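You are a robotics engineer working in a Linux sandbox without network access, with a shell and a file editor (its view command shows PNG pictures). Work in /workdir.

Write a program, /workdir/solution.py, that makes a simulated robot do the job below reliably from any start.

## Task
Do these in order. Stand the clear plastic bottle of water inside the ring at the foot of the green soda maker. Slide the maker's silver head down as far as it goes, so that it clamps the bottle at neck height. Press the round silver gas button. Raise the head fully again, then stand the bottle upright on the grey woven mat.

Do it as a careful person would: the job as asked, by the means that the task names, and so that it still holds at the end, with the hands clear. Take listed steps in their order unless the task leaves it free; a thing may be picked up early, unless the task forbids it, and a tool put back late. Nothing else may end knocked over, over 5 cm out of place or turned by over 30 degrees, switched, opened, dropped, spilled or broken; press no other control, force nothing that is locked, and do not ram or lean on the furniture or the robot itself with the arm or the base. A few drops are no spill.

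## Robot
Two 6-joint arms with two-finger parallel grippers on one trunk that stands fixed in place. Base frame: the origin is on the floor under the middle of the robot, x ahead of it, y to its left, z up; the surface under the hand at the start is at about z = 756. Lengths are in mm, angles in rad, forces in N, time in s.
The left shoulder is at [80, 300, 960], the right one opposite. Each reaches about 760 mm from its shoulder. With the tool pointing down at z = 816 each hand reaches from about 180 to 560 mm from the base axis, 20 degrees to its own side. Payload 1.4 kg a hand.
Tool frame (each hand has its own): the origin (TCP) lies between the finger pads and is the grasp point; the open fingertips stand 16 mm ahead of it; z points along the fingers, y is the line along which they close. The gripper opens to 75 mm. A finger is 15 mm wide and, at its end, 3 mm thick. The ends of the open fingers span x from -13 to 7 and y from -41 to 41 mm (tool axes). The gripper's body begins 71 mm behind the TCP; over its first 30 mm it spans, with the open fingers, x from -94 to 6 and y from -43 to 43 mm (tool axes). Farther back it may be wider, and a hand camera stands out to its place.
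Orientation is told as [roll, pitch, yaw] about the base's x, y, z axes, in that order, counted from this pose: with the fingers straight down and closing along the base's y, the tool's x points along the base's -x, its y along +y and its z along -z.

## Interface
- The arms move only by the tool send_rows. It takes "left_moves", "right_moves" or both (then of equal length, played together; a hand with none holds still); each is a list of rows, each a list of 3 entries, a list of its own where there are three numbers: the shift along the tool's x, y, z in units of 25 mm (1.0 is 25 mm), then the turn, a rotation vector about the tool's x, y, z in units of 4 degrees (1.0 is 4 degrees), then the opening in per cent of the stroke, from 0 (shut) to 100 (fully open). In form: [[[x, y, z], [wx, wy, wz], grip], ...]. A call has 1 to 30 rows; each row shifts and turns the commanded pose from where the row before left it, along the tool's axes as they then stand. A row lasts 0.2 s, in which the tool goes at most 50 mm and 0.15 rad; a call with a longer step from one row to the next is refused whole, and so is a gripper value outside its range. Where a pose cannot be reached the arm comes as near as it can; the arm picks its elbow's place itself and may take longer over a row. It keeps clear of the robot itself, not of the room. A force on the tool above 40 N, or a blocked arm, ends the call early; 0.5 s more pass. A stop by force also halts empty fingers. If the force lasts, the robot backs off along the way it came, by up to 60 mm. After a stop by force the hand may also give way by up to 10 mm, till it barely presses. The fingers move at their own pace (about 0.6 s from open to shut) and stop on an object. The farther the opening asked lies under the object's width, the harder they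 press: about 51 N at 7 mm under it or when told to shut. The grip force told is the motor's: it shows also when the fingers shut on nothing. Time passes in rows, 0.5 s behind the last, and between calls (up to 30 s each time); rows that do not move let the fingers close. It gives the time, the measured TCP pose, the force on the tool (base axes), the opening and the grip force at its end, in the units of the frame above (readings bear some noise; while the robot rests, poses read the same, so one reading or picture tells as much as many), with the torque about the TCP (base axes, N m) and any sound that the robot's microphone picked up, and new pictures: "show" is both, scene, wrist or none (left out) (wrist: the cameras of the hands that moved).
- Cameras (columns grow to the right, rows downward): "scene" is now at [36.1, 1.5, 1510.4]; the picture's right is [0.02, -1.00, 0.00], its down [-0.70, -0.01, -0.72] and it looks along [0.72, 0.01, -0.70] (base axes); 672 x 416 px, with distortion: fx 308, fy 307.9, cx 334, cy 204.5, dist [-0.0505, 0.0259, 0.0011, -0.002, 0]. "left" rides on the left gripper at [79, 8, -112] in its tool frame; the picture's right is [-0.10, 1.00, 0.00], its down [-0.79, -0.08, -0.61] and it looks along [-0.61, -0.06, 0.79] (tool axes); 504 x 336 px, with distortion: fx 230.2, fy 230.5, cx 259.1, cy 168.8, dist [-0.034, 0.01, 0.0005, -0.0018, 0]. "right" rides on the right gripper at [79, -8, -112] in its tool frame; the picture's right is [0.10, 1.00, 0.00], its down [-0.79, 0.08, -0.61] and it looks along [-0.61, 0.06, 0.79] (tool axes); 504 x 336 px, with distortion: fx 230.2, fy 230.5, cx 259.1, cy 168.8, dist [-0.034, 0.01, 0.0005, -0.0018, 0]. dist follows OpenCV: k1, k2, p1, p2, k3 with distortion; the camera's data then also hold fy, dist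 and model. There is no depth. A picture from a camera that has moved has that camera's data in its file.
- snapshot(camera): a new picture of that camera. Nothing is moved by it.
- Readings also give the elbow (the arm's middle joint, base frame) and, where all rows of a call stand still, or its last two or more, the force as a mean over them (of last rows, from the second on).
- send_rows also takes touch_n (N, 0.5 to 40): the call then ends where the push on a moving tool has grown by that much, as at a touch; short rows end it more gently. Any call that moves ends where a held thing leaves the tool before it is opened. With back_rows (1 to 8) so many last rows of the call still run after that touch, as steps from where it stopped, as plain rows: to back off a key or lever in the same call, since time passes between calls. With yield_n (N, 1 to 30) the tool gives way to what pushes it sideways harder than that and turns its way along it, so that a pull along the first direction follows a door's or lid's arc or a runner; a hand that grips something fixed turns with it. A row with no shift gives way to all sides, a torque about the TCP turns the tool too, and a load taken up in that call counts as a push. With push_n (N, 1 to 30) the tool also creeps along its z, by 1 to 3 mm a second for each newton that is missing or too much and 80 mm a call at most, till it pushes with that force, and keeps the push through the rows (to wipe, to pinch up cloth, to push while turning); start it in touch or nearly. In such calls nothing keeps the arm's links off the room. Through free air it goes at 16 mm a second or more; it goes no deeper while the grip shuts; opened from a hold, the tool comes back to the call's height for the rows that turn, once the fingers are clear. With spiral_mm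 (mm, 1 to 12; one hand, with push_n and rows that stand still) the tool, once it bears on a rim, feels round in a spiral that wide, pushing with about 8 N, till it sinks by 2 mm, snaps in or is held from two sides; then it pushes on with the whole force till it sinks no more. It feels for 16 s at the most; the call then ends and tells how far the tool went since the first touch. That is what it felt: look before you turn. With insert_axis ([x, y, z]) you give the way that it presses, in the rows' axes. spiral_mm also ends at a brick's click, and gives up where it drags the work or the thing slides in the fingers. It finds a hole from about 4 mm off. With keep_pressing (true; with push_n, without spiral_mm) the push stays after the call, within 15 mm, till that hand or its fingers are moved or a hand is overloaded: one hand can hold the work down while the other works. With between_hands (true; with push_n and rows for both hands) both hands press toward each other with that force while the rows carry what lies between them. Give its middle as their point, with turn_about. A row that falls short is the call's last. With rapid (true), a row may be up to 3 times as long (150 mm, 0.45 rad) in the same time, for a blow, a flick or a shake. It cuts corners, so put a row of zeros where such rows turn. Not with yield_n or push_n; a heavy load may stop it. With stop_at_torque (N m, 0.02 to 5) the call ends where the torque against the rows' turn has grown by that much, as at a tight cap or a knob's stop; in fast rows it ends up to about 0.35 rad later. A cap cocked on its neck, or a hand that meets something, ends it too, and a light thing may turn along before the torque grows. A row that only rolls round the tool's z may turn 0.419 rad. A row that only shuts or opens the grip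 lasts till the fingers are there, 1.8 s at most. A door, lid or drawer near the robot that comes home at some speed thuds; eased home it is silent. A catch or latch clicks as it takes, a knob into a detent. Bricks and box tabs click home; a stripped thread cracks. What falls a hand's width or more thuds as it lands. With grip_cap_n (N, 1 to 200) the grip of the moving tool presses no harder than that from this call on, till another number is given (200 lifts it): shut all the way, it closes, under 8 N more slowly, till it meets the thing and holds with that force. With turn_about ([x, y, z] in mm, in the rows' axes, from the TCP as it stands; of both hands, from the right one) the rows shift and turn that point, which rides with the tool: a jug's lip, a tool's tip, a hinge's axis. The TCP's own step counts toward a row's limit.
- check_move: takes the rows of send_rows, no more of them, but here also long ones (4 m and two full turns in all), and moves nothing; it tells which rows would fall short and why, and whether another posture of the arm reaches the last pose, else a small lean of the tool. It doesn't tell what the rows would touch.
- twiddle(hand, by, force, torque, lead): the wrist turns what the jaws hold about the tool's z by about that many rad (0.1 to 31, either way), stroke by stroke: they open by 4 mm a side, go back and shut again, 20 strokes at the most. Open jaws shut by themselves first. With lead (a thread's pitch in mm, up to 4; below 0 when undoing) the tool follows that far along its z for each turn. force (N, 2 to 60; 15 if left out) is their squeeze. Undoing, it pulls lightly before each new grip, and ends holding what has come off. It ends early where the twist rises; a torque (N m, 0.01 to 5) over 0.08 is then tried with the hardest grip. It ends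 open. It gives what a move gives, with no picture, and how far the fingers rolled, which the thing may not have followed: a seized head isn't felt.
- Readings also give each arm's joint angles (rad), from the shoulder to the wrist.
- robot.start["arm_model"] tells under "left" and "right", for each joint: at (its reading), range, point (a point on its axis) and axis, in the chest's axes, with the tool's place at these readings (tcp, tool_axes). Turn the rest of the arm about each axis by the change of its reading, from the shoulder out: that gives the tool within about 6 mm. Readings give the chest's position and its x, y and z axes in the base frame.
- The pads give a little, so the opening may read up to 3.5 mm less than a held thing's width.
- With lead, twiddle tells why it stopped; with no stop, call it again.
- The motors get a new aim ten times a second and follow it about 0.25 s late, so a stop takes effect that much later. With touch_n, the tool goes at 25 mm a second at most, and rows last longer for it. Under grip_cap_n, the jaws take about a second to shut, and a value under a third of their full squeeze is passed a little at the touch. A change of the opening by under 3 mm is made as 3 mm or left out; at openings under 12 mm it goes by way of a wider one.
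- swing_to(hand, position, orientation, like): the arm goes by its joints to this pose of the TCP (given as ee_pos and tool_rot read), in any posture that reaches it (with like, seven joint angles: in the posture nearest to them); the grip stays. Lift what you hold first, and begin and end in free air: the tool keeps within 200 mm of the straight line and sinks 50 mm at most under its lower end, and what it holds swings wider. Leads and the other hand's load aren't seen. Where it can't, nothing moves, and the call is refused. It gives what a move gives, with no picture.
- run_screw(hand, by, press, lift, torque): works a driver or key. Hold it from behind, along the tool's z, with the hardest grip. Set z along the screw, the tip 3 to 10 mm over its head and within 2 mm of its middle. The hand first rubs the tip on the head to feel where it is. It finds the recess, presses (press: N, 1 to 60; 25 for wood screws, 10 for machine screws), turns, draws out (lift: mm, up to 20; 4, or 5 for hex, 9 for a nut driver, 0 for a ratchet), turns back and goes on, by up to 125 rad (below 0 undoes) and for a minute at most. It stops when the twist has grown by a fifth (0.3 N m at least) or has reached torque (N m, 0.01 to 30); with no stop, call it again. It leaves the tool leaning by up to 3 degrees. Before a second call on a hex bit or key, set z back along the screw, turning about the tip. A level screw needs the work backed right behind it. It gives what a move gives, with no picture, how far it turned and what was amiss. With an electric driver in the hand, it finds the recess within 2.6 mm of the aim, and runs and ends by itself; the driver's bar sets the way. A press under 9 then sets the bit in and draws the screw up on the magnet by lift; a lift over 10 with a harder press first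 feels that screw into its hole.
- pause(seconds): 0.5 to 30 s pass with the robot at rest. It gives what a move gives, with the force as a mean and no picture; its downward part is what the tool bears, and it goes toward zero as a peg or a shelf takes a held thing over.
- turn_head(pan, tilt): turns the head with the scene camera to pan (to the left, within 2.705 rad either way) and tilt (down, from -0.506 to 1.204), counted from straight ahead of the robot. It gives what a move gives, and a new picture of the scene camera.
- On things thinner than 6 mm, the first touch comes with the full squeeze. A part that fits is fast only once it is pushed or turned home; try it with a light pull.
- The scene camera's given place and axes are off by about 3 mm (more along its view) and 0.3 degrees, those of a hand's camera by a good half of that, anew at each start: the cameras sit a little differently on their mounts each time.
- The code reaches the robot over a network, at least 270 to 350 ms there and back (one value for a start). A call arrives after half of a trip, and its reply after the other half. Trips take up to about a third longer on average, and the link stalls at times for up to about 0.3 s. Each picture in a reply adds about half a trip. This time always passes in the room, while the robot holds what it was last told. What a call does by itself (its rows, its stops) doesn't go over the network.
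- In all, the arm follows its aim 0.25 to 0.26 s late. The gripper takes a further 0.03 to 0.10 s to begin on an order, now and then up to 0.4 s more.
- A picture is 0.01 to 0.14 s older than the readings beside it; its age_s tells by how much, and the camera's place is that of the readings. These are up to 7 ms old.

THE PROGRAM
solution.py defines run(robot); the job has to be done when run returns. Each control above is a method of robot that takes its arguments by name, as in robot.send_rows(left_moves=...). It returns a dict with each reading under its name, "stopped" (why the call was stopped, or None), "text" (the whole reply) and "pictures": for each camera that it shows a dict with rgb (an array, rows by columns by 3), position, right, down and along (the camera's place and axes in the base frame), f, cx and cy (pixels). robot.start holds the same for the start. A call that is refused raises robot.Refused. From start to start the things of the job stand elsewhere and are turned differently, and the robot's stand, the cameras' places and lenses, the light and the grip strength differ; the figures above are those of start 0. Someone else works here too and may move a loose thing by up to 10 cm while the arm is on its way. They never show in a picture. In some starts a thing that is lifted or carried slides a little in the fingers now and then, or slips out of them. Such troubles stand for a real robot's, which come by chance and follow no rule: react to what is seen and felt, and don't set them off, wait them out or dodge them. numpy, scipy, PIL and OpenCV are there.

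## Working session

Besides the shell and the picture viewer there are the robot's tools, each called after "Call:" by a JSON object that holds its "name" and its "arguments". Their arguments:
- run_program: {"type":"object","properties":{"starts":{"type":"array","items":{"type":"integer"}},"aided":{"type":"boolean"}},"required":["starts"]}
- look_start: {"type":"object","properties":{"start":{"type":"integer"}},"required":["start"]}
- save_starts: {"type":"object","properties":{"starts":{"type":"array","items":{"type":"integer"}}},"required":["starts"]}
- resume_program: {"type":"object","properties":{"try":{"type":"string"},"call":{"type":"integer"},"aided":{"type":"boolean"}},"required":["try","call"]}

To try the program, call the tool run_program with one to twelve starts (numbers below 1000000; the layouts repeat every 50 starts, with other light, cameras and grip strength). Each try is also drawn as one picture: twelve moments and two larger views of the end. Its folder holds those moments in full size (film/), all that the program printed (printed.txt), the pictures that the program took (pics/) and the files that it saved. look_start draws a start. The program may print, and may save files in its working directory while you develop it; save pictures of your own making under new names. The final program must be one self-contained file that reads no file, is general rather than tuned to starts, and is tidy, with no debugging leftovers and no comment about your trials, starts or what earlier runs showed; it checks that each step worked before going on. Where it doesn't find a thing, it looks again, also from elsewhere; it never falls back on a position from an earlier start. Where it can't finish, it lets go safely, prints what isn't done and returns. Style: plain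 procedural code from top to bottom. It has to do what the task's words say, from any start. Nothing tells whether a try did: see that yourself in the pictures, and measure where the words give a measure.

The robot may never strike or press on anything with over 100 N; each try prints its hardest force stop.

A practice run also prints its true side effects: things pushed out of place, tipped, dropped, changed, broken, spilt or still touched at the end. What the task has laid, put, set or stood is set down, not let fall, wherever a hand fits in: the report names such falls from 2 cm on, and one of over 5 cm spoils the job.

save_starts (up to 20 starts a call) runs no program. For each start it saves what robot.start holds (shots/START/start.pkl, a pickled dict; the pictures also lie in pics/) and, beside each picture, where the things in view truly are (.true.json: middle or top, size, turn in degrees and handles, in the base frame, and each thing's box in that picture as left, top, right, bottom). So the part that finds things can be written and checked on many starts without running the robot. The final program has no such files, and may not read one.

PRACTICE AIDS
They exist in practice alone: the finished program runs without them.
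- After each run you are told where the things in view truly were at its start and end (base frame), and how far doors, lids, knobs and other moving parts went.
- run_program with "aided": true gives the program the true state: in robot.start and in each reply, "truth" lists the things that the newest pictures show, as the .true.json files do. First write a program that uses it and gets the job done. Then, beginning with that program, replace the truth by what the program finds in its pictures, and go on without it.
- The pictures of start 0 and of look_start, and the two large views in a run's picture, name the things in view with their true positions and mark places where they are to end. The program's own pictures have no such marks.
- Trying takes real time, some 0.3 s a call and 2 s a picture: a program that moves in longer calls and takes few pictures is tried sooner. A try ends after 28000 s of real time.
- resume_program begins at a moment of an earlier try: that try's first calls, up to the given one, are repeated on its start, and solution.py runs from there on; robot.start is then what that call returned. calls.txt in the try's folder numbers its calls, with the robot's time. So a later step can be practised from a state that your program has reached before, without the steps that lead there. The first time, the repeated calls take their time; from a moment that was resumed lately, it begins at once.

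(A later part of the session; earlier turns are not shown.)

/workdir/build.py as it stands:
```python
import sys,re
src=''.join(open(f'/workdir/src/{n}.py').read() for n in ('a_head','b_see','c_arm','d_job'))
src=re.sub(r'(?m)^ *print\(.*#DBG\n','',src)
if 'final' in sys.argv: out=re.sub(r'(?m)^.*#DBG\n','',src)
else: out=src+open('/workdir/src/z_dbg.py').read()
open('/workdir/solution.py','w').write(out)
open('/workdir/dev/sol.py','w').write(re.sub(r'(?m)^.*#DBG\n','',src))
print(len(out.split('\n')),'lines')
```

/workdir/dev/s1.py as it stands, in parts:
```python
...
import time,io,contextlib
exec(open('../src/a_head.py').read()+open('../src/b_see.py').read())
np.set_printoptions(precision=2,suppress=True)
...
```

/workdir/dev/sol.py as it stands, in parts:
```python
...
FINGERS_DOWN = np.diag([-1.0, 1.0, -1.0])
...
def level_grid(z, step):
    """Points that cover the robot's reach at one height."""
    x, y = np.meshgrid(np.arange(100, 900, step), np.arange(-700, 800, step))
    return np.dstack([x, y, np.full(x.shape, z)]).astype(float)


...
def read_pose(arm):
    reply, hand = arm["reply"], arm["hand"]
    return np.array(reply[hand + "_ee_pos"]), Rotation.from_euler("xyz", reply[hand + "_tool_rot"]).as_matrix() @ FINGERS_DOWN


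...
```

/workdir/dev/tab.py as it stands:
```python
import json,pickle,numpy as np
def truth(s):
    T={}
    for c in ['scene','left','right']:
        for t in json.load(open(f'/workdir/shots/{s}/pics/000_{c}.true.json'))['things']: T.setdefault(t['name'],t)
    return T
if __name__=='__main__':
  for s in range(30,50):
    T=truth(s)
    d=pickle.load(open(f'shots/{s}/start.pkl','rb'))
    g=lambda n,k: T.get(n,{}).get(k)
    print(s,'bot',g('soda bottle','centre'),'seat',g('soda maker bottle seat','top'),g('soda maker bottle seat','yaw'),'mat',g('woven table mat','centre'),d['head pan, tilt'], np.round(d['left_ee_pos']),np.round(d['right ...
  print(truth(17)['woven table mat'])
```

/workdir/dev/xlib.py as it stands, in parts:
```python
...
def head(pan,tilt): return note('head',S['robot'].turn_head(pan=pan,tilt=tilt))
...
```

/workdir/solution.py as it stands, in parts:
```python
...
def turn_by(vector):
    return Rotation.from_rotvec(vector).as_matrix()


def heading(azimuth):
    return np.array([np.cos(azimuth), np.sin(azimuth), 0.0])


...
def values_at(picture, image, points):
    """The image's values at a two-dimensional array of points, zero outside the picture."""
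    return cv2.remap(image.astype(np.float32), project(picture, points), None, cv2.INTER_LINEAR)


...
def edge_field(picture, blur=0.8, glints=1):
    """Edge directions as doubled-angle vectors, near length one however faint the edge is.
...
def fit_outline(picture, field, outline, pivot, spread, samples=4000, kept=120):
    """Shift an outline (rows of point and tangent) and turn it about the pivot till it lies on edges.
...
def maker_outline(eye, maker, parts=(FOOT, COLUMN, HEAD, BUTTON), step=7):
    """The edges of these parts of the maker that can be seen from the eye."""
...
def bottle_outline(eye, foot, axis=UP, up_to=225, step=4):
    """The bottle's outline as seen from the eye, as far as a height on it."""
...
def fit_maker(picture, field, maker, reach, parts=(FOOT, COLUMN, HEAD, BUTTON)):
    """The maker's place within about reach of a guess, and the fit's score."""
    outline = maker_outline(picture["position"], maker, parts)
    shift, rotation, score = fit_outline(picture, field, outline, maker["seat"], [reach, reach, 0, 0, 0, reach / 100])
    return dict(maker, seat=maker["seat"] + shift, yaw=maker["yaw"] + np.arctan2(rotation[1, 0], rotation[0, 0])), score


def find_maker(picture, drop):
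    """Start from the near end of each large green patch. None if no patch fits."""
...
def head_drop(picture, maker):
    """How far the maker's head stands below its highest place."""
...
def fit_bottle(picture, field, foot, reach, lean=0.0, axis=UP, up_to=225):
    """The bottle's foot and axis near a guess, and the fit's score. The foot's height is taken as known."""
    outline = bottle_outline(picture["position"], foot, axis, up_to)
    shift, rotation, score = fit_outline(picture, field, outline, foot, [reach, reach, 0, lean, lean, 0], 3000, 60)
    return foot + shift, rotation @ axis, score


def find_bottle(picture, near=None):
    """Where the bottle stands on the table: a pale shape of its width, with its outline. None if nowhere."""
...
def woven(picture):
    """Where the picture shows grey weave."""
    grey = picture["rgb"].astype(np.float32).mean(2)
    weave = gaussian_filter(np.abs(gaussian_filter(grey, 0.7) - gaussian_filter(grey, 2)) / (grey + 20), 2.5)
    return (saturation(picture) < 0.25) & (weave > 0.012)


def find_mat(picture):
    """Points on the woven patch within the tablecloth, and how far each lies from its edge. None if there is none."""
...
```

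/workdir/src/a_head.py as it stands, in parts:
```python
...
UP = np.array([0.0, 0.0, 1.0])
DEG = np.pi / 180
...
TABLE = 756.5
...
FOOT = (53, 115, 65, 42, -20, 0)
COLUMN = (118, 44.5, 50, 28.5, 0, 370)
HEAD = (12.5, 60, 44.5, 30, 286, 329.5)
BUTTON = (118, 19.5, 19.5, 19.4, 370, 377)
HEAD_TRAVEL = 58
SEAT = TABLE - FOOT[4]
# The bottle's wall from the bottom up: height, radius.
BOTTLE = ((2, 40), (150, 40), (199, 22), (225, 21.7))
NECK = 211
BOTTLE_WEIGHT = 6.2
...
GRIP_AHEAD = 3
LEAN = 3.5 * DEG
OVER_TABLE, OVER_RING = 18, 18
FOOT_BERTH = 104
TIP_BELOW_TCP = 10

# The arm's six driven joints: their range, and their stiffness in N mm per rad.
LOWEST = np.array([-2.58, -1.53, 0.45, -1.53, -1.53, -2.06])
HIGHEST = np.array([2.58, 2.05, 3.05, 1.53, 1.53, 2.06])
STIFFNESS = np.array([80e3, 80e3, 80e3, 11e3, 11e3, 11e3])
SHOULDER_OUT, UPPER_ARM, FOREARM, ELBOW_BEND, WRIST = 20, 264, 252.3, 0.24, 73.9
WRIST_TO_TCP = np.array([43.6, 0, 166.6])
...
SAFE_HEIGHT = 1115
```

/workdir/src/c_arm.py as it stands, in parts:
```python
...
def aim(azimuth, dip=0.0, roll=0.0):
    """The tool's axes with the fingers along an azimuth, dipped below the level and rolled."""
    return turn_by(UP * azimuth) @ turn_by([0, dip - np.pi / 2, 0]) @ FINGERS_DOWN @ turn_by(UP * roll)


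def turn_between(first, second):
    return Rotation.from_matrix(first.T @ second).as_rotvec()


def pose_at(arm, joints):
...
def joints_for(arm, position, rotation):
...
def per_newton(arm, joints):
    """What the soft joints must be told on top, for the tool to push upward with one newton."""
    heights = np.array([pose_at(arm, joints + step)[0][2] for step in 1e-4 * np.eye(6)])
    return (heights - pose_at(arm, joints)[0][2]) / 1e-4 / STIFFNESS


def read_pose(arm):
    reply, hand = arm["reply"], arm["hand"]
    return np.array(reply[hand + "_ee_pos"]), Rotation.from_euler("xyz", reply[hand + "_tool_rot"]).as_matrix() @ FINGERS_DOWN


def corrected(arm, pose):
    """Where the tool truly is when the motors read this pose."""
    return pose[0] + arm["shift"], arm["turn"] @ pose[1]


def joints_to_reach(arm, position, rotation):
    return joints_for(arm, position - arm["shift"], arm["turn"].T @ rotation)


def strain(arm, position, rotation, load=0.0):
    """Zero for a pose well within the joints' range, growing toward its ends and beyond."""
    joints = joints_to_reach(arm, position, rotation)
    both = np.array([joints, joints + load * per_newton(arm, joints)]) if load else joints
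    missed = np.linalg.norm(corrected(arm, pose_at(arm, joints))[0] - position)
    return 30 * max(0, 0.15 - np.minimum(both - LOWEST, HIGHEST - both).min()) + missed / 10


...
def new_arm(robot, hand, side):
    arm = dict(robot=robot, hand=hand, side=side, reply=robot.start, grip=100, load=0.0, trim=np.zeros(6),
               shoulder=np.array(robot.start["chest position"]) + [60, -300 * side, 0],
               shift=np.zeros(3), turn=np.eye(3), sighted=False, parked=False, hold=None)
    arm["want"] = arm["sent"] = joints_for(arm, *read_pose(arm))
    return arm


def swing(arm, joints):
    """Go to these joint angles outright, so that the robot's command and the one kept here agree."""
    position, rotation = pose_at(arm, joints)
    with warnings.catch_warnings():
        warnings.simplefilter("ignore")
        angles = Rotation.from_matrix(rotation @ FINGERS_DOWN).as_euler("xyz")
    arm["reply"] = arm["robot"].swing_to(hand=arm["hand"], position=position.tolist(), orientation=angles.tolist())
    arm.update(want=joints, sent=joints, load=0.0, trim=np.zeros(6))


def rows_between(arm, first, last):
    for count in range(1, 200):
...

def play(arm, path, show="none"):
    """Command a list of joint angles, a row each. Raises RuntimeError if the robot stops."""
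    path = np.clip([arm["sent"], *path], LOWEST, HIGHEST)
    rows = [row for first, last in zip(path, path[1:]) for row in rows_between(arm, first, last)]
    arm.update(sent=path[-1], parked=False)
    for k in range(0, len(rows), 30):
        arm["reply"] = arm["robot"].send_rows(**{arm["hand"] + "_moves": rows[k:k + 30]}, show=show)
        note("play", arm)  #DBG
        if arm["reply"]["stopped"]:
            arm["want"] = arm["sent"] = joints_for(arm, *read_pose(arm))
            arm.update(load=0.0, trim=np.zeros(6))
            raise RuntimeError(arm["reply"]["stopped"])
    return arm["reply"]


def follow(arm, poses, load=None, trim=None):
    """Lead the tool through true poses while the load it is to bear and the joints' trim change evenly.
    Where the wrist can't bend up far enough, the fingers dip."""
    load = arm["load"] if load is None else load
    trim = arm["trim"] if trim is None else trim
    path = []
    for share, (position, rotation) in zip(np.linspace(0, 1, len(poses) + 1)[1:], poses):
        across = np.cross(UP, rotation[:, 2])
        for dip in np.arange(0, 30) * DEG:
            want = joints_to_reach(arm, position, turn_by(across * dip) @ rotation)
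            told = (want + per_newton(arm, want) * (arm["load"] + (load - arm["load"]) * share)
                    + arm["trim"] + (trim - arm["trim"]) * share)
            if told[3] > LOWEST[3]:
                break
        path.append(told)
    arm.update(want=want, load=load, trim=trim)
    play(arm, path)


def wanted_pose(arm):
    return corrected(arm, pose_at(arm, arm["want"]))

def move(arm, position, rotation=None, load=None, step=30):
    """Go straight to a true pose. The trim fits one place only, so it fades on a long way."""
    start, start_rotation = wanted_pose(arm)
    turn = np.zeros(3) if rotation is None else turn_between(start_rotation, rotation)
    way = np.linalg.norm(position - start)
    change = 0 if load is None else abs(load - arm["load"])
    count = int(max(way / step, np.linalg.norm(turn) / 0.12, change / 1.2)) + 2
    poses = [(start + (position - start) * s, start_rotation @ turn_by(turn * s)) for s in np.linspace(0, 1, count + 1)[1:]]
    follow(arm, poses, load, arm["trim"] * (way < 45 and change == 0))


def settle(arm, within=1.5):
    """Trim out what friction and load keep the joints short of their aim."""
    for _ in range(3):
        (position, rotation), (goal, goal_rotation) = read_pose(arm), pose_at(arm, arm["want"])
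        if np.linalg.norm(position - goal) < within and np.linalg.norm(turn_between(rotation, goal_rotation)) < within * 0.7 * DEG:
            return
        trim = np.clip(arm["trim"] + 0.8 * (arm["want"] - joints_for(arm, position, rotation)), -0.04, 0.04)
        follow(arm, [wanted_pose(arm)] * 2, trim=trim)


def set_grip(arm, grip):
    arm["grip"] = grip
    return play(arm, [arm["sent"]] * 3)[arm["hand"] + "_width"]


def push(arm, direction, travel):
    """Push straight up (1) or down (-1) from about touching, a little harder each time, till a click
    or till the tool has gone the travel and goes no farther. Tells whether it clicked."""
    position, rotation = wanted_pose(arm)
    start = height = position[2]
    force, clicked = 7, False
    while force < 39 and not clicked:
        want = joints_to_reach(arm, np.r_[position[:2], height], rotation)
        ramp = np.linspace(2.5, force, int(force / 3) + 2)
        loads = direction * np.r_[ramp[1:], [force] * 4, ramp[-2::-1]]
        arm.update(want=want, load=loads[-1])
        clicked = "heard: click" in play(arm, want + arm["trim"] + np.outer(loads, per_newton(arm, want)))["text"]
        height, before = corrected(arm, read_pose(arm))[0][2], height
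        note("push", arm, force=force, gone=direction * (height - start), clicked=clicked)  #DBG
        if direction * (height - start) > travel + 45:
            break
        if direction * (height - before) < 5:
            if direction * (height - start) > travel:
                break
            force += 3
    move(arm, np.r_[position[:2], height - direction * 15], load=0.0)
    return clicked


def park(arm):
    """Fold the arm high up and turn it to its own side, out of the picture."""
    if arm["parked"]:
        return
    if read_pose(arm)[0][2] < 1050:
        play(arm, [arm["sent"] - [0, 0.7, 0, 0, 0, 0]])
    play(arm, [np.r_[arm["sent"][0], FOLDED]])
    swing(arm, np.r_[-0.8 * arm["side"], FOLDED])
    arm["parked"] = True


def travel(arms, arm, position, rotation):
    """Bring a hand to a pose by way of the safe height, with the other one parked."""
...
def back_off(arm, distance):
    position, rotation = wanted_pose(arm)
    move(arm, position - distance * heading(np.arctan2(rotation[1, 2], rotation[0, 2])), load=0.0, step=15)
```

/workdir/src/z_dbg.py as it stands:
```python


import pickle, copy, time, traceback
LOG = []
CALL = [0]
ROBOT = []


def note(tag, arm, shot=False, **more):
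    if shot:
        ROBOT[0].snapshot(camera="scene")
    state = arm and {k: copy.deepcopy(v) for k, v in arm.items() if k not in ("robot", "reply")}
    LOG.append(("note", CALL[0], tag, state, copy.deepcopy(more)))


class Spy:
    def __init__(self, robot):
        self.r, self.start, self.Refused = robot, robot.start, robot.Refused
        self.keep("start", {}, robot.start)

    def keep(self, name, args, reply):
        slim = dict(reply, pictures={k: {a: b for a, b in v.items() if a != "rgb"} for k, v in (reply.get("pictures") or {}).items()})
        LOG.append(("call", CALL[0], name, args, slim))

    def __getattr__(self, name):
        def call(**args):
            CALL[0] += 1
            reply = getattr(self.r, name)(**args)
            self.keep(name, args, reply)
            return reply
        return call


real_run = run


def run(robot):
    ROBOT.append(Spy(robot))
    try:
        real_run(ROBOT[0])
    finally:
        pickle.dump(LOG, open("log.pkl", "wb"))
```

```bash
cd /workdir && cp -r src src_v1 && python - <<'E'
import re
def sub(path,old,new):
    s=open(path).read(); assert s.count(old)==1,(path,old,s.count(old)); open(path,'w').write(s.replace(old,new))
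H='src/a_head.py'
sub(H,'BOTTLE = ((2, 40), (150, 40),','BOTTLE = ((5, 39), (150, 39.5),')
sub(H,'''LEAN = 3.5 * DEG
OVER_TABLE, OVER_RING = 18, 18
''','''LEAN = 4.5 * DEG
HOVER = 14
''')
sub(H,'''# The arm's six driven joints: their range, and their stiffness in N mm per rad.''',
'''# The arm's six driven joints: their range, their stiffness in N mm per rad, and how far friction
# leaves them behind. Under a load the hand sags by FLEX mm per N more than the motors read.''')
sub(H,'''SHOULDER_OUT,''','''FRICTION = np.array([3, 9, 9, 6, 4, 2]) / 1000
FLEX = 0.65
SHOULDER_OUT,''')

C='src/c_arm.py'
sub(C,'''    return pose[0] + arm["shift"], arm["turn"] @ pose[1]


def joints_to_reach(arm, position, rotation):
    return joints_for(arm, position - arm["shift"], arm["turn"].T @ rotation)
''','''    return pose[0] + arm["shift"] - UP * FLEX * arm["load"], arm["turn"] @ pose[1]


def true_pose(arm):
    return corrected(arm, read_pose(arm))


def wanted_pose(arm):
    return corrected(arm, pose_at(arm, arm["want"]))


def joints_to_reach(arm, position, rotation, load=0.0):
    return joints_for(arm, position - arm["shift"] + UP * FLEX * load, arm["turn"].T @ rotation)
''')
sub(C,'''    """Zero for a pose well within the joints' range, growing toward its ends and beyond."""
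    joints = joints_to_reach(arm, position, rotation)
    both = np.array([joints, joints + load * per_newton(arm, joints)]) if load else joints
    missed = np.linalg.norm(corrected(arm, pose_at(arm, joints))[0] - position)
    return 30 * max(0, 0.15 - np.minimum(both - LOWEST, HIGHEST - both).min()) + missed / 10
''','''    """Zero for an easy pose. It grows toward the ends of the joints' range, and where the load makes
    the tool trail its command so far that the robot would take the arm for blocked."""
    joints = joints_to_reach(arm, position, rotation)
    told = joints + load * per_newton(arm, joints) if load else joints
    reached = pose_at(arm, joints)[0]
    room = np.minimum([joints, told] - LOWEST, HIGHEST - [joints, told]).min()
    missed = np.linalg.norm(reached + arm["shift"] - position)
    trail = np.linalg.norm(pose_at(arm, told)[0] - reached) if load else 0
    return 30 * max(0, 0.15 - room) + missed / 10 + max(0, trail - 52) / 5 + max(0, trail - 64)
''')
sub(C,'''    arm = dict(robot=robot, hand=hand, side=side, reply=robot.start, grip=100, load=0.0, trim=np.zeros(6),
               shoulder=np.array(robot.start["chest position"]) + [60, -300 * side, 0],
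               shift=np.zeros(3), turn=np.eye(3), sighted=False, parked=False, hold=None)
    arm["want"] = arm["sent"] = joints_for(arm, *read_pose(arm))
    return arm
''','''    arm = dict(robot=robot, hand=hand, side=side, reply=robot.start, grip=100,
               shoulder=np.array(robot.start["chest position"]) + [60, -300 * side, 0],
               shift=np.zeros(3), turn=np.eye(3), sighted=False, parked=False, hold=None)
    start_from(arm, joints_for(arm, *read_pose(arm)))
    return arm


def start_from(arm, joints):
    arm.update(want=joints, sent=joints, load=0.0, trim=np.zeros(6), drag=np.zeros(6))
''')
sub(C,'''    arm.update(want=joints, sent=joints, load=0.0, trim=np.zeros(6))


def rows_between''','''    start_from(arm, joints)


def rows_between''')
sub(C,'''def play(arm, path, show="none"):''','''def play(arm, path):''')
sub(C,''', show=show)''',''', show="none")''')
sub(C,'''            arm["want"] = arm["sent"] = joints_for(arm, *read_pose(arm))
            arm.update(load=0.0, trim=np.zeros(6))
''','''            start_from(arm, joints_for(arm, *read_pose(arm)))
''')
s=open(C).read()
a=s.index('def follow(');b=s.index('def move(')
s=s[:a]+'''def follow(arm, poses, load=None, trim=None):
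    """Lead the tool through true poses while the load it is to bear and the joints' trim change evenly.
    Each joint is led by its friction. Where the wrist can't bend up far enough, the fingers dip."""
    loads = np.linspace(arm["load"], arm["load"] if load is None else load, len(poses) + 1)[1:]
    trims = np.linspace(arm["trim"], arm["trim"] if trim is None else trim, len(poses) + 1)[1:]
    path = []
    for (position, rotation), load, trim in zip(poses, loads, trims):
        across = np.cross(UP, rotation[:, 2])
        for dip in np.arange(0, 30) * DEG:
            want = joints_to_reach(arm, position, turn_by(across * dip) @ rotation, load)
            drag = np.clip(arm["drag"] + 3 * (want - arm["want"]), -FRICTION, FRICTION)
            told = want + load * per_newton(arm, want) + trim + drag
            if told[3] > LOWEST[3]:
                break
        arm.update(want=want, load=load, trim=trim, drag=drag)
        path.append(told)
    play(arm, path)


'''+s[b:]
a=s.index('def settle(');b=s.index('def park(')
s=s[:a]+'''def settle(arm, within=1.5):
    """Trim out what friction and load keep the joints short of their aim."""
    for _ in range(3):
        (position, rotation), (goal, goal_rotation) = read_pose(arm), pose_at(arm, arm["want"])
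        if np.linalg.norm(position - goal) < within and np.linalg.norm(turn_between(rotation, goal_rotation)) < within * 0.7 * DEG:
            return
        short = arm["want"] - joints_for(arm, position, rotation)
        arm["drag"] = np.clip(arm["drag"] + 1.5 * short, -FRICTION, FRICTION)
        follow(arm, [wanted_pose(arm)] * 2, trim=np.clip(arm["trim"] + 0.7 * short, -0.04, 0.04))


def set_grip(arm, grip):
    if grip != arm["grip"]:
        arm["grip"] = grip
        play(arm, [arm["sent"]] * 3)


def push(arm, direction, travel, force):
    """Push straight up (1) or down (-1) from about touching, a little harder each time, till a click
    or till the tool has gone the travel and goes no farther. Tells whether it clicked."""
    position, rotation = wanted_pose(arm)
    start = height = position[2]
    clicked = False
    while force < 41 and not clicked:
        want = joints_to_reach(arm, np.r_[position[:2], height], rotation)
        ramp = np.linspace(2.5, force, int(force / 4) + 2)
        loads = direction * np.r_[ramp[1:], [force] * 4, ramp[-2::-1]]
        arm["want"] = want
        clicked = "heard: click" in play(arm, want + arm["trim"] + np.outer(loads, per_newton(arm, want)))["text"]
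        height, before = true_pose(arm)[0][2], height
        note("push", arm, force=force, gone=direction * (height - start), clicked=clicked)  #DBG
        if direction * (height - start) > travel + 45:
            break
        if direction * (height - before) < 5:
            if direction * (height - start) > travel:
                break
            force += 4
    move(arm, np.r_[position[:2], height - direction * 15])
    return clicked


'''+s[b:]
open(C,'w').write(s)
E
cat > /workdir/src/d_job.py <<'E'


# ---------------------------------------------------------------- keeping track of things and hands

def on_maker(maker, x, y, z):
    return maker["seat"] + turn_by(UP * maker["yaw"]) @ [x, y, z]


def from_foot(maker, point):
    """The level way from the core of the maker's foot to a point."""
    x, y, _ = (point - maker["seat"]) @ turn_by(UP * maker["yaw"])
    middle, length, width, radius = FOOT[:4]
    core = on_maker(maker, np.clip(x, middle - length + radius, middle + length - radius), np.clip(y, radius - width, width - radius), 0)
    return (point - core) * [1, 1, 0]


def standing_at(maker, point):
    """The point on the maker's foot or on the table under a point."""
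    return np.r_[point[:2], SEAT if np.linalg.norm(from_foot(maker, point)) < FOOT[3] else TABLE]


def snapshot(robot, camera="scene"):
    return robot.snapshot(camera=camera)["pictures"][camera]


def look_toward(robot, point):
    return robot.turn_head(pan=float(np.arctan2(point[1], point[0])), tilt=0.95)["pictures"]["scene"]


def look_round(robot, find):
    """Turn the head about till find returns something for its picture."""
    for pan, tilt in ((0, 0.9), (0.6, 0.9), (-0.6, 0.9), (0.3, 0.7), (-0.3, 0.7), (0.3, 1.1), (-0.3, 1.1)):
        found = find(robot.turn_head(pan=pan, tilt=tilt)["pictures"]["scene"])
        if found is not None:
            return found
    return None


def track_maker(picture, world):
    """Bring the maker's place and its head's drop up to date."""
    drop = head_drop(picture, world["maker"]) - world["drop bias"]
    known = dict(world["maker"], drop=np.clip(drop, 0, HEAD_TRAVEL))
    maker, score = fit_maker(picture, edge_field(picture), known, 5)
    maker = maker if score > 0.3 else find_maker(picture, known["drop"])
    note("maker", None, maker=maker, score=score, drop=drop)  #DBG
    if maker is None:
        raise RuntimeError("the soda maker is not in sight")
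    world["maker"] = maker
    return maker


def track_bottle(picture, world):
    """Bring the standing bottle's place up to date."""
    field, maker = edge_field(picture), world["maker"]
    foot, _, score = fit_bottle(picture, field, standing_at(maker, world["bottle"]), 10)
    foot = foot if score > 0.33 else find_bottle(picture)
    note("bottle", None, foot=foot, score=score)  #DBG
    if foot is None:
        raise RuntimeError("the bottle is not in sight")
    if standing_at(maker, foot)[2] != foot[2]:
        foot = fit_bottle(picture, field, standing_at(maker, foot), 12)[0]
    world["bottle"] = foot
    return foot


def hand_view(arm, picture):
    """The hand's picture with its camera put where it is held to truly be."""
    axes = {name: arm["turn"] @ picture[name] for name in ("right", "down", "along")}
    return dict(picture, **axes, position=true_pose(arm)[0] + arm["turn"] @ (picture["position"] - read_pose(arm)[0]))


def fit_hand(arm, picture, maker, foot, blur, reach, angle, samples):
    """The arm with the correction under which its picture best shows these things, and the fit's score."""
    view = hand_view(arm, picture)
    outlines = [] if maker is None else [maker_outline(view["position"], maker, step=5)]
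    outlines += [] if foot is None else [bottle_outline(view["position"], foot, step=2)]
    shift, rotation, score = fit_outline(view, edge_field(picture, blur, 9), np.vstack(outlines),
                                         true_pose(arm)[0], [reach] * 3 + [angle] * 3, samples)
    return dict(arm, shift=arm["shift"] - shift @ rotation, turn=rotation.T @ arm["turn"]), score


def sight(arm, picture, maker, foot=None):
    """Correct the hand's true place from how its camera sees the maker and the standing bottle.
    A first sighting searches widely. The bottle has the last word on the shift. Tells whether it worked."""
    trial = arm
    for search in [(2.0, 18, 0.07, 60000)] * (not arm["sighted"]) + [(1.0, 7, 0.03, 15000), (0.8, 2.5, 0.01, 3000)]:
        trial, score = fit_hand(trial, picture, maker, foot, *search)
    bottle_score = 0  #DBG
    if foot is not None:
        by_bottle, bottle_score = fit_hand(trial, picture, None, foot, 0.8, 3, 0, 2000)
        trial = by_bottle if bottle_score > 0.17 else trial
    arm["sighted"] = score > (0.24 if foot is None else 0.19)
    note("sight", trial, score=score, bscore=bottle_score, maker=maker, foot=foot)  #DBG
    if arm["sighted"]:
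        arm.update(shift=trial["shift"], turn=trial["turn"])
    return arm["sighted"]


def home_in(arm, position, rotation, within, maker, foot=None):
    """Go to a pose and sight the hand there, again while that changes its place by much."""
    for _ in range(3):
        move(arm, position, rotation, step=20)
        before = arm["shift"]
        if sight(arm, snapshot(arm["robot"], arm["hand"]), maker, foot) and np.linalg.norm(arm["shift"] - before) < within:
            return
    raise RuntimeError("the hand's camera can't confirm where the hand is")


def crowding(maker, point, azimuth):
    """Zero where a level hand at the point is well clear of the maker's head and column."""
    x, y, _ = ((point - np.outer(np.arange(0, 300, 30), heading(azimuth)) - maker["seat"]) @ turn_by(UP * maker["yaw"])).T
    return max(0, 125 - np.hypot(x - np.clip(x, 0, COLUMN[0]), y).min()) / 10


def best_approach(arm, maker, point, dip, back, load=0.0, roll=0.0, leeway=25, lower=0, beside=False):
    """The cost, azimuth and dip of the easiest way to a point from a stand-off behind it.
    The hand best comes in slantwise from its own side of the maker."""
    options = []
    for off in np.arange(-leeway, leeway + 1, 5):
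        azimuth = maker["yaw"] + arm["side"] * (45 + off) * DEG
        for extra in sorted(range(-lower, 21, 2), key=abs):
            rotation = aim(azimuth, dip + extra * DEG, roll * arm["side"])
            reach = strain(arm, point, rotation, load) + strain(arm, point - back * heading(azimuth), rotation)
            cost = abs(off) / 25 + abs(extra) / 5 + reach + (crowding(maker, point, azimuth) if beside else 0)
            options.append((cost, azimuth, dip + extra * DEG))
            if cost - reach > min(options)[0] or reach < 0.01:
                break
    return min(options)


def best_arm(arms, plan):
    """The arm whose plan, a cost first, is cheapest, and the rest of that plan. One at work is preferred."""
    (cost, *rest), arm = min(((plan(arm), arm) for arm in arms), key=lambda both: both[0][0] + 2 * both[1]["parked"])
    note("plan", arm, cost=cost, rest=[np.round(r / DEG) if np.ndim(r) == 0 else r.round() for r in rest])  #DBG
    if cost > 20:
        raise RuntimeError("out of both arms' reach")
    return arm, *rest


def face_maker(arms, arm, maker):
    """Give a hand its first sighting, well clear of the maker's head."""
    if not arm["sighted"]:
        point = on_maker(maker, 0, 0, HEAD[5] + 15)
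        _, azimuth, dip = best_approach(arm, maker, point, 10 * DEG, 130)
        position, rotation = point - 130 * heading(azimuth), aim(azimuth, dip)
        travel(arms, arm, position, rotation)
        home_in(arm, position, rotation, 20, maker)


# ---------------------------------------------------------------- handling the bottle

def holds_bottle(arm):
    return arm["hold"] is not None and 36 < arm["reply"][arm["hand"] + "_width"] < 50


def held_bottle(arm):
    """The held bottle's foot and axis, from the hand's place and how it sits in the fingers."""
    position, rotation = true_pose(arm)
    return position + rotation @ arm["hold"]["foot"], rotation @ aim(0, arm["hold"]["dip"])[2]


def holding_pose(arm, foot, azimuth, under_head=False):
    """The hand's pose that puts the held bottle's foot at a point. Under the maker's head
    the neck leans back toward the hand, so that the fingers stay clear."""
    lean = max(0, LEAN + arm["hold"]["dip"] / 2) * under_head
    rotation = aim(azimuth, arm["hold"]["dip"] - lean)
    return foot + UP * BOTTLE[0][1] * np.sin(lean) - rotation @ arm["hold"]["foot"], rotation


def plan_taking(arm, maker, foot):
    needs = dict(leeway=35) if foot[2] == SEAT else dict(leeway=45, beside=True)
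    return best_approach(arm, maker, foot + UP * NECK, -4 * DEG, 110 if foot[2] == SEAT else 70, BOTTLE_WEIGHT, **needs)


def take_bottle(robot, arms, arm, world):
    """Close the fingers on the neck of the standing bottle and lift it a little. Returns the hand's azimuth."""
    face_maker(arms, arm, world["maker"])
    maker, foot = world["maker"], track_bottle(snapshot(robot), world)
    in_maker = foot[2] == SEAT
    _, azimuth, dip = plan_taking(arm, maker, foot)
    rotation = aim(azimuth, dip)
    neck = foot + UP * NECK - GRIP_AHEAD * heading(azimuth)
    stand_off = neck - (110 if in_maker else 70) * heading(azimuth)
    travel(arms, arm, stand_off, rotation)
    set_grip(arm, 100)
    for position, within, seen in ((stand_off, 14, None if in_maker else foot), (neck - 22 * heading(azimuth), 8, foot)):
        if np.linalg.norm(track_bottle(snapshot(robot), world) - foot) > 10:
            raise RuntimeError("the bottle has been moved")
        home_in(arm, position, rotation, within, maker, seen)
    move(arm, neck, rotation, step=8)
    settle(arm, 2.5)
    position, rotation = true_pose(arm)
    arm["hold"] = dict(foot=(foot - position) @ rotation * [1, 0, 1], dip=-np.arcsin(rotation[2, 2]))
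    set_grip(arm, 0)
    note("taken", arm, shot=True)  #DBG
    if not holds_bottle(arm):
        raise RuntimeError("the fingers missed the bottle's neck")
    move(arm, *holding_pose(arm, foot + UP * HOVER, azimuth, in_maker), BOTTLE_WEIGHT, 5)
    settle(arm, 3)
    check_hold(arm, snapshot(robot, arm["hand"]))
    return azimuth


def check_hold(arm, picture):
    """See in the hand's picture that the bottle is still in the fingers, and note how far it has slid."""
    view, (foot, axis) = hand_view(arm, picture), held_bottle(arm)
    outline = bottle_outline(view["position"], foot, axis, step=3)
    shift, rotation, score = fit_outline(view, edge_field(picture, 0.8, 9), outline, foot + NECK * axis, [2, 2, 5, 0.03, 0.03, 0])
    note("hold", arm, slid=shift, turned=turn_between(np.eye(3), rotation) / DEG, score=score, shot=True)  #DBG
    if not holds_bottle(arm):
        raise RuntimeError("the bottle has left the fingers")
    if score > 0.2 and shift[2] < -2.5:
        arm["hold"]["foot"] = arm["hold"]["foot"] + shift[2] * axis @ true_pose(arm)[1]


def carry(arm, maker, goal, azimuth):
    """Carry the bottle low over the table to a point, round the maker's foot."""
    position, rotation = wanted_pose(arm)
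    start = position + rotation @ arm["hold"]["foot"]
    start_azimuth = np.arctan2(rotation[1, 2], rotation[0, 2])
    count = int(max(np.linalg.norm(goal - start) / 14, abs(azimuth - start_azimuth) / 0.06)) + 2
    poses = []
    for share in np.linspace(0, 1, count + 1)[1:]:
        foot = np.r_[(start + (goal - start) * share)[:2], goal[2]]
        away = from_foot(maker, foot)
        foot = foot + away * max(0, FOOT_BERTH / np.linalg.norm(away) - 1)
        poses.append(holding_pose(arm, foot, start_azimuth + (azimuth - start_azimuth) * share))
    follow(arm, poses, trim=np.zeros(6))


def hover_before_ring(arm, maker, azimuth, distance, z=SEAT, under_head=True):
    foot = np.r_[(maker["seat"] - distance * heading(azimuth))[:2], z + HOVER]
    move(arm, *holding_pose(arm, foot, azimuth, under_head), BOTTLE_WEIGHT, 10)


def lift_out(arm, maker, azimuth):
    """Take the held bottle off the maker's foot and down to the table's level beside it."""
    for distance in (45, 140):
        settle(arm, 3)
        hover_before_ring(arm, maker, azimuth, distance)
    hover_before_ring(arm, maker, azimuth, 140, TABLE, False)


def touch_down(arm, spot, azimuth, under_head=False):
    """Lower the held bottle onto a spot and hand its weight over."""
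    pose = holding_pose(arm, spot, azimuth, under_head)
    move(arm, *pose, step=5)
    move(arm, *pose, load=0.0)


def let_go(arm, distance):
    """Slacken the arm, open the fingers and draw back. Opening can shift the robot's command, so it is set anew."""
    resting = joints_for(arm, *read_pose(arm))
    play(arm, [resting] * 2)
    start_from(arm, resting)
    set_grip(arm, 100)
    arm["hold"] = None
    back_off(arm, distance)
    swing(arm, arm["want"])


def ring_error(robot, arm, world, z=None):
    """Where the head camera sees the held bottle's foot: from the ring's middle, and from where it was held to be."""
    picture, (foot, axis) = snapshot(robot), held_bottle(arm)
    field = edge_field(picture)
    maker, score = fit_maker(picture, field, world["maker"], 3)
    seen, seen_axis, bottle_score = fit_bottle(picture, field, np.r_[foot[:2], z or foot[2]], 8, 0.02, axis, 195)
    note("ring", arm, maker=maker, score=score, seen=seen, axis=seen_axis, held=(foot, axis), bscore=bottle_score)  #DBG
    if score < 0.25 or bottle_score < 0.25:
        raise RuntimeError("the bottle or the ring is not where it should be")
    world["maker"] = maker
    return (seen - maker["seat"]) * [1, 1, 0], (seen - foot) * [1, 1, 0]


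def hover_over(robot, arm, world, offset, azimuth, within):
    """Bring the bottle's foot over a point near the ring's middle, by what the head camera sees."""
    for _ in range(4):
        move(arm, *holding_pose(arm, world["maker"]["seat"] + offset + UP * HOVER, azimuth, True), BOTTLE_WEIGHT, 10)
        settle(arm, min(within, 3))
        error, surprise = ring_error(robot, arm, world)
        arm["hold"]["foot"] = arm["hold"]["foot"] + surprise @ true_pose(arm)[1]
        if np.linalg.norm(error - offset) < within:
            return


def recover(arm, world):
    """After trouble: set down the bottle if it is still held, and draw the hand back and up."""
    if arm["parked"] or "maker" not in world:
        return
    maker, rotation = world["maker"], wanted_pose(arm)[1]
    azimuth = np.arctan2(rotation[1, 2], rotation[0, 2])
    if arm["hold"] is not None:
        world["bottle"] = held_bottle(arm)[0]
        if holds_bottle(arm):
            if np.linalg.norm(from_foot(maker, world["bottle"])) < FOOT_BERTH - 15:
                move(arm, *holding_pose(arm, np.r_[world["bottle"][:2], SEAT + HOVER], azimuth, True), BOTTLE_WEIGHT, 5)
                lift_out(arm, maker, azimuth)
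            world["bottle"] = standing_at(maker, held_bottle(arm)[0])
            touch_down(arm, world["bottle"], azimuth)
        let_go(arm, 40)
    back_off(arm, 80)
    position = wanted_pose(arm)[0]
    move(arm, np.r_[position[:2], max(position[2], SAFE_HEIGHT)])
    park(arm)
    arm["sighted"] = False


# ---------------------------------------------------------------- the job's steps

def survey(robot, arms, world):
    for arm in arms:
        park(arm)
    maker = look_round(robot, lambda picture: find_maker(picture, 0))
    if maker is None:
        raise RuntimeError("the soda maker is nowhere in sight")
    foot = look_round(robot, find_bottle)
    if foot is None:
        raise RuntimeError("the bottle is nowhere in sight")
    picture = look_toward(robot, (maker["seat"] + foot) / 2)
    world.update({"maker": maker, "bottle": foot, "drop bias": head_drop(picture, maker)})


def bottle_into_ring(robot, arms, world):
    picture = snapshot(robot)
    maker, foot = track_maker(picture, world), track_bottle(picture, world)
    arm = best_arm(arms, lambda arm: [plan_taking(arm, maker, foot)[0] + plan_taking(arm, maker, maker["seat"])[0]])[0]
    azimuth = take_bottle(robot, arms, arm, world)

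    if world["bottle"][2] != SEAT:
        maker = track_maker(snapshot(robot), world)
        pitch = arm["hold"]["dip"] / 2 - LEAN
        azimuth = best_approach(arm, maker, maker["seat"] + UP * (NECK + HOVER), pitch, 140, BOTTLE_WEIGHT, leeway=35)[1]
        carry(arm, maker, np.r_[(maker["seat"] - 140 * heading(azimuth))[:2], TABLE + HOVER], azimuth)
        for distance in (140, 60):
            hover_before_ring(arm, world["maker"], azimuth, distance)
            picture = snapshot(robot, arm["hand"])
            sight(arm, picture, world["maker"])
            check_hold(arm, picture)
            hover_over(robot, arm, world, -distance * heading(azimuth), azimuth, 10)
    offset = np.zeros(3)
    for _ in range(3):
        hover_over(robot, arm, world, offset, azimuth, 2)
        touch_down(arm, world["maker"]["seat"] + offset, azimuth, True)
        error = ring_error(robot, arm, world, SEAT)[0]
        if np.linalg.norm(error) < 4.5:
            break
        offset = np.clip(offset - 0.6 * error, -6, 6)
    let_go(arm, 110)

    picture = snapshot(robot)
    maker = track_maker(picture, world)
    foot, axis, score = fit_bottle(picture, edge_field(picture), maker["seat"], 6, 0.04)
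    note("seated", arm, foot=foot, axis=axis, score=score, maker=maker)  #DBG
    world["bottle"] = foot
    if score < 0.25 or np.linalg.norm(foot - maker["seat"]) > 8 or axis[2] < np.cos(2.6 * DEG):
        raise RuntimeError("the bottle doesn't stand within the ring")


def lower_head(robot, arms, world):
    maker = track_maker(snapshot(robot), world)
    top = on_maker(maker, 10, 0, HEAD[5] - maker["drop"] + TIP_BELOW_TCP)
    arm, azimuth, dip = best_arm(arms, lambda arm: best_approach(arm, maker, top, 12 * DEG, 60))
    face_maker(arms, arm, maker)
    above = np.r_[top[:2], SEAT + HEAD[5] + 40]
    travel(arms, arm, above, aim(azimuth, dip))
    set_grip(arm, 0)
    move(arm, top, step=10)
    push(arm, -1, HEAD_TRAVEL - maker["drop"] - 15, 11)
    move(arm, above)
    back_off(arm, 110)
    if track_maker(snapshot(robot), world)["drop"] < HEAD_TRAVEL - 6:
        raise RuntimeError("the head is not all the way down")


def plan_press(arm, maker):
    button = on_maker(maker, BUTTON[0] - 15, 0, BUTTON[5] + TIP_BELOW_TCP + 15)
    return best_approach(arm, maker, button, 12 * DEG, 90, leeway=45, lower=10)


def press_button(robot, arms, world):
    maker = track_maker(snapshot(robot), world)
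    arm, azimuth, dip = best_arm(arms, lambda arm: plan_press(arm, maker))
    rotation = aim(azimuth, dip)
    button = on_maker(maker, BUTTON[0], 0, BUTTON[5] + TIP_BELOW_TCP) - 16 * heading(azimuth)
    stand_off = button + UP * 20 - 90 * heading(azimuth)
    face_maker(arms, arm, maker)
    travel(arms, arm, stand_off, rotation)
    set_grip(arm, 0)
    home_in(arm, stand_off, rotation, 12, maker)
    move(arm, button + UP * 20, rotation, step=15)
    move(arm, button, step=6)
    settle(arm, 4)
    clicked = push(arm, -1, 25, 8)
    move(arm, button + UP * 25)
    back_off(arm, 200 if np.cos(azimuth - maker["yaw"]) < 0.9 else 120)
    if not clicked:
        raise RuntimeError("the gas button didn't click")


def raise_head(robot, arms, world):
    """The open jaws, one above the other, fork the head's side next to the bottle's neck."""
    maker = track_maker(snapshot(robot), world)
    height = (HEAD[4] + HEAD[5]) / 2 - maker["drop"]
    arm, azimuth, dip = best_arm(arms, lambda arm: best_approach(arm, maker, on_maker(maker, 30, 0, height), -3 * DEG, 110, roll=np.pi / 2))
    rotation = aim(azimuth, dip, arm["side"] * np.pi / 2)
    fork = on_maker(maker, 0, 0, height) + 42 * heading(azimuth - arm["side"] * np.pi / 2) + 4 * heading(azimuth)
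    face_maker(arms, arm, maker)
    travel(arms, arm, fork - 110 * heading(azimuth), rotation)
    set_grip(arm, 100)
    home_in(arm, fork - 110 * heading(azimuth), rotation, 14, maker)
    home_in(arm, fork - 65 * heading(azimuth), rotation, 8, maker)
    move(arm, fork, rotation, step=10)
    settle(arm, 3)
    move(arm, fork + UP * 15, step=6)
    push(arm, 1, maker["drop"] - 12, 15)
    back_off(arm, 120)
    if track_maker(snapshot(robot), world)["drop"] > 5:
        raise RuntimeError("the head is not all the way up")


def plan_setting(arm, maker, mat):
    """The cost, azimuth and place of the best spot for this arm: near the mat's middle, and clear of the trunk."""
    spots, depths = mat
    options = [(np.inf, 0.0, spots[0])]
    for spot, depth in zip(spots[::37], depths[::37]):
        neck = spot + UP * (NECK + HOVER)
        radial = np.arctan2(*(spot - arm["shoulder"])[1::-1])
        cost = max(0, 120 - depth) / 12 + np.linalg.norm(spot - spots.mean(0)) / 40
        for azimuth in radial + arm["side"] * np.array([0, 15, 30]) * DEG if spot[0] > 245 and cost < min(options)[0] else ():
            options.append((cost + crowding(maker, neck, azimuth) + strain(arm, neck, aim(azimuth, -4 * DEG), BOTTLE_WEIGHT), azimuth, spot))
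    return min(options)


def bottle_onto_mat(robot, arms, world):
    mat = look_round(robot, find_mat)
    if mat is None:
        raise RuntimeError("the mat is nowhere in sight")
    picture = look_toward(robot, (mat[0].mean(0) + world["maker"]["seat"]) / 2)
    maker, foot, mat = track_maker(picture, world), track_bottle(picture, world), find_mat(picture) or mat
    arm = best_arm(arms, lambda arm: [plan_taking(arm, maker, foot)[0] + plan_setting(arm, maker, mat)[0]])[0]
    azimuth = take_bottle(robot, arms, arm, world)
    if world["bottle"][2] == SEAT:
        lift_out(arm, maker, azimuth)
    check_hold(arm, snapshot(robot, arm["hand"]))

    _, azimuth, spot = plan_setting(arm, maker, mat)
    note("spot", arm, spot=spot, azimuth=azimuth / DEG)  #DBG
    carry(arm, maker, spot + UP * HOVER, azimuth)
    check_hold(arm, snapshot(robot, arm["hand"]))
    settle(arm, 3)
    touch_down(arm, spot, azimuth)
    note("down", arm, shot=True)  #DBG
    let_go(arm, 60)
    world["bottle"] = spot
    upright = fit_hand(arm, snapshot(robot, arm["hand"]), None, spot, 0.8, 5, 0.02, 6000)[1]
    back_off(arm, 30)
    move(arm, np.r_[wanted_pose(arm)[0][:2], SAFE_HEIGHT])
    park(arm)

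    picture = look_toward(robot, spot)
    around = spot + 62 * np.array([[heading(np.arctan2(spot[1], spot[0]) + a) for a in np.linspace(1.6, 4.7, 20)]])
    note("mat", arm, upright=upright, woven=values_at(picture, woven(picture), around).mean(), fit=fit_bottle(picture, edge_field(picture), spot, 12))  #DBG
    if upright < 0.12 or values_at(picture, woven(picture), around).mean() < 0.6:
        raise RuntimeError("the bottle doesn't stand on the mat")


def run(robot):
    arms = [new_arm(robot, "right", 1), new_arm(robot, "left", -1)]
    world = {}
    steps = [(survey, "find the soda maker and the bottle"),
             (bottle_into_ring, "stand the bottle in the ring"),
             (lower_head, "slide the head down"),
             (press_button, "press the gas button"),
             (raise_head, "raise the head"),
             (bottle_onto_mat, "stand the bottle on the mat")]
    for number, (step, name) in enumerate(steps):
        for _ in range(4):
            try:
                note("step", None, name=name)  #DBG
                step(robot, arms, world)
                break
            except (RuntimeError, robot.Refused) as trouble:
                print(f"Trouble, trying to {name}: {trouble}")
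                note("trouble", None, text=str(trouble))  #DBG
                for arm in arms:
                    try:
                        recover(arm, world)
                    except (RuntimeError, robot.Refused) as trouble:
                        print(f"Trouble, drawing the {arm['hand']} hand back: {trouble}")
        else:
            print("Not done:", "; ".join(name for _, name in steps[number:]))
            return
    print("Done: the water is fizzed and the bottle stands on the mat.")
E
cd /workdir && python - <<'E'
s=open('src/z_dbg.py').read()
s=s.replace('''            reply = getattr(self.r, name)(**args)
            self.keep(name, args, reply)''','''            t0, c0 = time.time(), time.process_time()
            reply = getattr(self.r, name)(**args)
            self.keep(name, args, dict(reply, wall=(t0, time.time(), c0)))''')
open('src/z_dbg.py','w').write(s)
E
python build.py; python -m pyflakes solution.py 2>&1 | head
```

```text
1069 lines
python3.13: No module named pyflakes
```

```bash
cd /workdir/dev; cat > mock.py <<'E'
import sol,pickle,sys,io,contextlib,numpy as np,cv2
from sol import *
from tab import truth
np.set_printoptions(precision=0,suppress=True,linewidth=220)
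def handpts(width):
    P=[]
    for y in (-width/2-3,width/2+3):
        for z in np.linspace(16,-71,10):
            top=-13-(16-z)*.93
            P+=[[x,y,z] for x in np.linspace(top,7,4)]
    P+=[[x,y,z] for x in (-94,-45,6) for y in (-43,0,43) for z in (-71,-101,-150)]
    P+=[[x,y,z] for x in (55,100) for y in (-30,0,30) for z in (-90,-135)]
    return np.array(P,float)
def dist_block(b,p):
    m,l,w,r,lo,hi=b; c=np.abs(p[:,:2]-[m,0])-[l-r,w-r]; d=np.linalg.norm(np.maximum(c,0),axis=1)+np.minimum(c.max(1),0)-r
    dz=np.maximum(lo-p[:,2],p[:,2]-hi); return np.hypot(np.maximum(d,0),np.maximum(dz,0))+np.minimum(np.maximum(d,dz),0)
class R:
    class Refused(Exception): pass
    def __init__(s,n,move=(0,0)):
        T=truth(n); s.start=pickle.load(open(f'../shots/{n}/start.pkl','rb')); se=T['soda maker bottle seat']
        s.m=dict(seat=np.r_[se['top'][:2],SEAT],yaw=(se['yaw']+90)*DEG,drop=0); s.foot=np.r_[np.array(T['soda bottle']['centre'][:2])+move,TABLE]
        C=np.ascontiguousarray(np.array(T['woven table mat']['corners'],np.float32)[:,:2]); G=level_grid(TABLE+3,4); s.C=C
        mask=cv2.fillConvexPoly(np.zeros(G.shape[:2],np.uint8),np.round((C-[100,-700])/4).astype(np.int32),1); dep=4*cv2.distanceTransform(np.pad(mask,1),cv2.DIST_L2,5)[1:-1,1:-1]
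        s.mat=G[dep>55],dep[dep>55]; s.arms={}; s.t=0; s.calls=0; s.pics=0; s.step=''; s.S={}; s.extra=0
    def low(s,k,v): s.S[s.step,k]=min(s.S.get((s.step,k),1e9),v)
    def reply(s,h,text='',q=None):
        a=s.arms[h]; q=a['want'] if q is None else q
        p,Rm=pose_at(a,np.clip(q,LOWEST,HIGHEST)); p=p+UP*s.extra; s.extra=0
        import warnings; warnings.simplefilter('ignore')
        return {h+'_ee_pos':p,h+'_tool_rot':Rotation.from_matrix(Rm@FINGERS_DOWN).as_euler('xyz'),h+'_width':75 if a['grip'] else 43 if a['hold'] else 0,'stopped':None,'text':text}
    def check(s,a,q):
        p,Rm=pose_at(a,q); P=handpts(75 if a['grip'] else 43 if a['hold'] else 0)@Rm.T+p; L=(P-s.m['seat'])@turn_by(UP*s.m['yaw']); d=s.m['drop']
        s.low('col',dist_block(COLUMN,L).min()); s.low('head',dist_block(HEAD[:4]+(HEAD[4]-d,HEAD[5]-d),L).min())
        if a['hold'] is None:
            z=P[:,2]-s.foot[2]; r=np.interp(z,[0,150,199,225],[40,40,22,22]); dd=np.linalg.norm(P[:,:2]-s.foot[:2],axis=1)-r
            s.low('bot',np.hypot(np.maximum(dd,0),np.maximum(z-225,0)).min())
        s.low('q',np.minimum(q-LOWEST,HIGHEST-q).min()*100)
    def send_rows(s,show,**k):
        (name,rows),=k.items(); h=name[:-6]; a=s.arms[h]; s.calls+=1; s.t+=.2*len(rows)+.9; text=''
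        fr=sys._getframe(1); caller=fr.f_back.f_code.co_name; path=fr.f_locals['path']
        if caller=='push':
            text='heard: click'
            if s.step=='lower_head': s.m['drop']=58; s.extra=-58
            if s.step=='raise_head': s.m['drop']=0; s.extra=58
        elif caller in('park','travel'):
            for u,v in zip(path,path[1:]):
                for q in np.linspace(u,v,12): s.check(a,q)
            a['want']=path[-1]
        elif caller=='follow':
            l=fr.f_back.f_locals
            if not(fr.f_back.f_back.f_back.f_code.co_name=='push'):
              for (p,Rm),ld in zip(l['poses'],l['loads']):
                s.check(a,joints_to_reach(a,p,Rm)); 
            for q in path: s.low('told',np.minimum(q-LOWEST,HIGHEST-q).min()*100)
            s.low('-miss',-np.linalg.norm(wanted_pose(a)[0]-l['poses'][-1][0])); s.low('-dip',-l['dip']/DEG)
            s.low('-lag',-np.linalg.norm(pose_at(a,a['sent'])[0]-pose_at(a,a['want'])[0]))
        r=s.reply(h,text)
        if a['hold']: s.foot=held_bottle(dict(a,reply=r))[0]
        return r
    def swing_to(s,hand,position,orientation):
        s.calls+=1; s.t+=1.5; return s.reply(hand,q=sys._getframe(1).f_locals['joints'])
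    def snapshot(s,camera): s.calls+=1; s.pics+=1; s.t+=1.5; return {'pictures':{camera:s.start['pictures'][camera]}}
    def turn_head(s,pan,tilt): return s.snapshot('scene')
def go(n,move=(0,0)):
    r=R(n,move); keep=dict(vars(sol)); plans=[]
    def na(robot,h,side): a=keep['new_arm'](robot,h,side); r.arms[h]=a; return a
    def fb(p,f,foot,reach,lean=0,axis=UP,up=0): return np.r_[r.foot[:2],foot[2]],axis,.5
    def wrap(name):
        def f(*a): r.step=name; return keep[name](*a)
        setattr(sol,name,f)
    for name in('survey','bottle_into_ring','lower_head','press_button','raise_head','bottle_onto_mat'): wrap(name)
    def ba(arms,plan):
        o=keep['best_arm'](arms,plan); c=plan(o[0]); plans.append(o[0]['hand'][0].upper()+'%.1f'%c[0]+''.join('/%.0f'%(v/DEG) for v in c[1:])); return o
    vars(sol).update(new_arm=na,best_arm=ba,find_maker=lambda p,d:dict(r.m),find_bottle=lambda p,near=None:r.foot.copy(),head_drop=lambda p,m:r.m['drop'],edge_field=lambda *a:None,
      fit_maker=lambda *a:(dict(r.m),.5),fit_bottle=fb,fit_hand=lambda arm,*a:(dict(arm),.5),fit_outline=lambda *a:(np.zeros(3),np.eye(3),.5),find_mat=lambda p:r.mat,woven=lambda p:None,values_at=lambda *a:np.ones(3))
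    o=io.StringIO()
    try:
        with contextlib.redirect_stdout(o): sol.run(r)
    finally: vars(sol).update(keep)
    lim={'col':25,'head':6,'bot':8,'q':5,'told':1,'-miss':-4,'-dip':-1,'-lag':-70}
    bad=[f'{st[:5]}:{k}={v:.0f}' for (st,k),v in r.S.items() if v<lim[k] and (st,k) not in(('lower_head','head'),('raise_head','head'),('press_button','col'))]
    print(n,r.m['seat'][:2],f'{r.calls}c {r.pics}p {r.t:.0f}s',*plans,'in%.0f'%cv2.pointPolygonTest(r.C,tuple(map(float,r.foot[:2])),True),*bad,o.getvalue().replace('Done: the water is fizzed and the bottle stands on the mat.\n','')[:200])
if __name__=='__main__':
    for n in (map(int,sys.argv[1:]) if len(sys.argv)>1 else range(50)): go(n)
E
time python mock.py 0 3 17 32 45 11
```

```text
0 [512. -70.] 119c 40p 224s R1.2 R0.0/45/12 R0.0/45/12 R0.0/45/-3 L1.8 in153 lower:col=23 raise:col=19 
3 [562. -20.] 119c 40p 224s R1.4 R0.0/45/12 R1.6/35/6 R0.0/45/-3 L1.3 in160 lower:col=23 raise:col=19 
17 [412. 313.] 136c 42p 273s L3.0 L0.0/0/12 L0.0/0/12 L1.2/-20/-1 L6.6 in113 bottl:q=-149 bottl:told=0 bottl:-dip=-2 bottl:-lag=-75 lower:col=23 lower:q=-2 lower:told=0 raise:col=8 bottl:head=3 bottl:q=-121 bottl:told=0 
32 [512. -70.] 114c 39p 218s L2.4 L0.0/-45/12 L1.2/-45/6 L0.0/-45/-3 L1.8 in153 lower:col=23 raise:col=19 
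45 [ 512. -120.] 119c 40p 225s R2.6 R0.0/45/12 R0.0/45/12 R0.0/45/-3 L2.9 in162 surve:bot=2 lower:col=23 raise:col=19 
11 [ 562. -120.] 119c 40p 224s R0.8 R0.0/45/12 R0.4/35/12 R0.0/45/-3 L3.4 in160 lower:col=23 raise:col=19 
real	0m15.931s
user	0m15.923s
sys	0m0.053s
```

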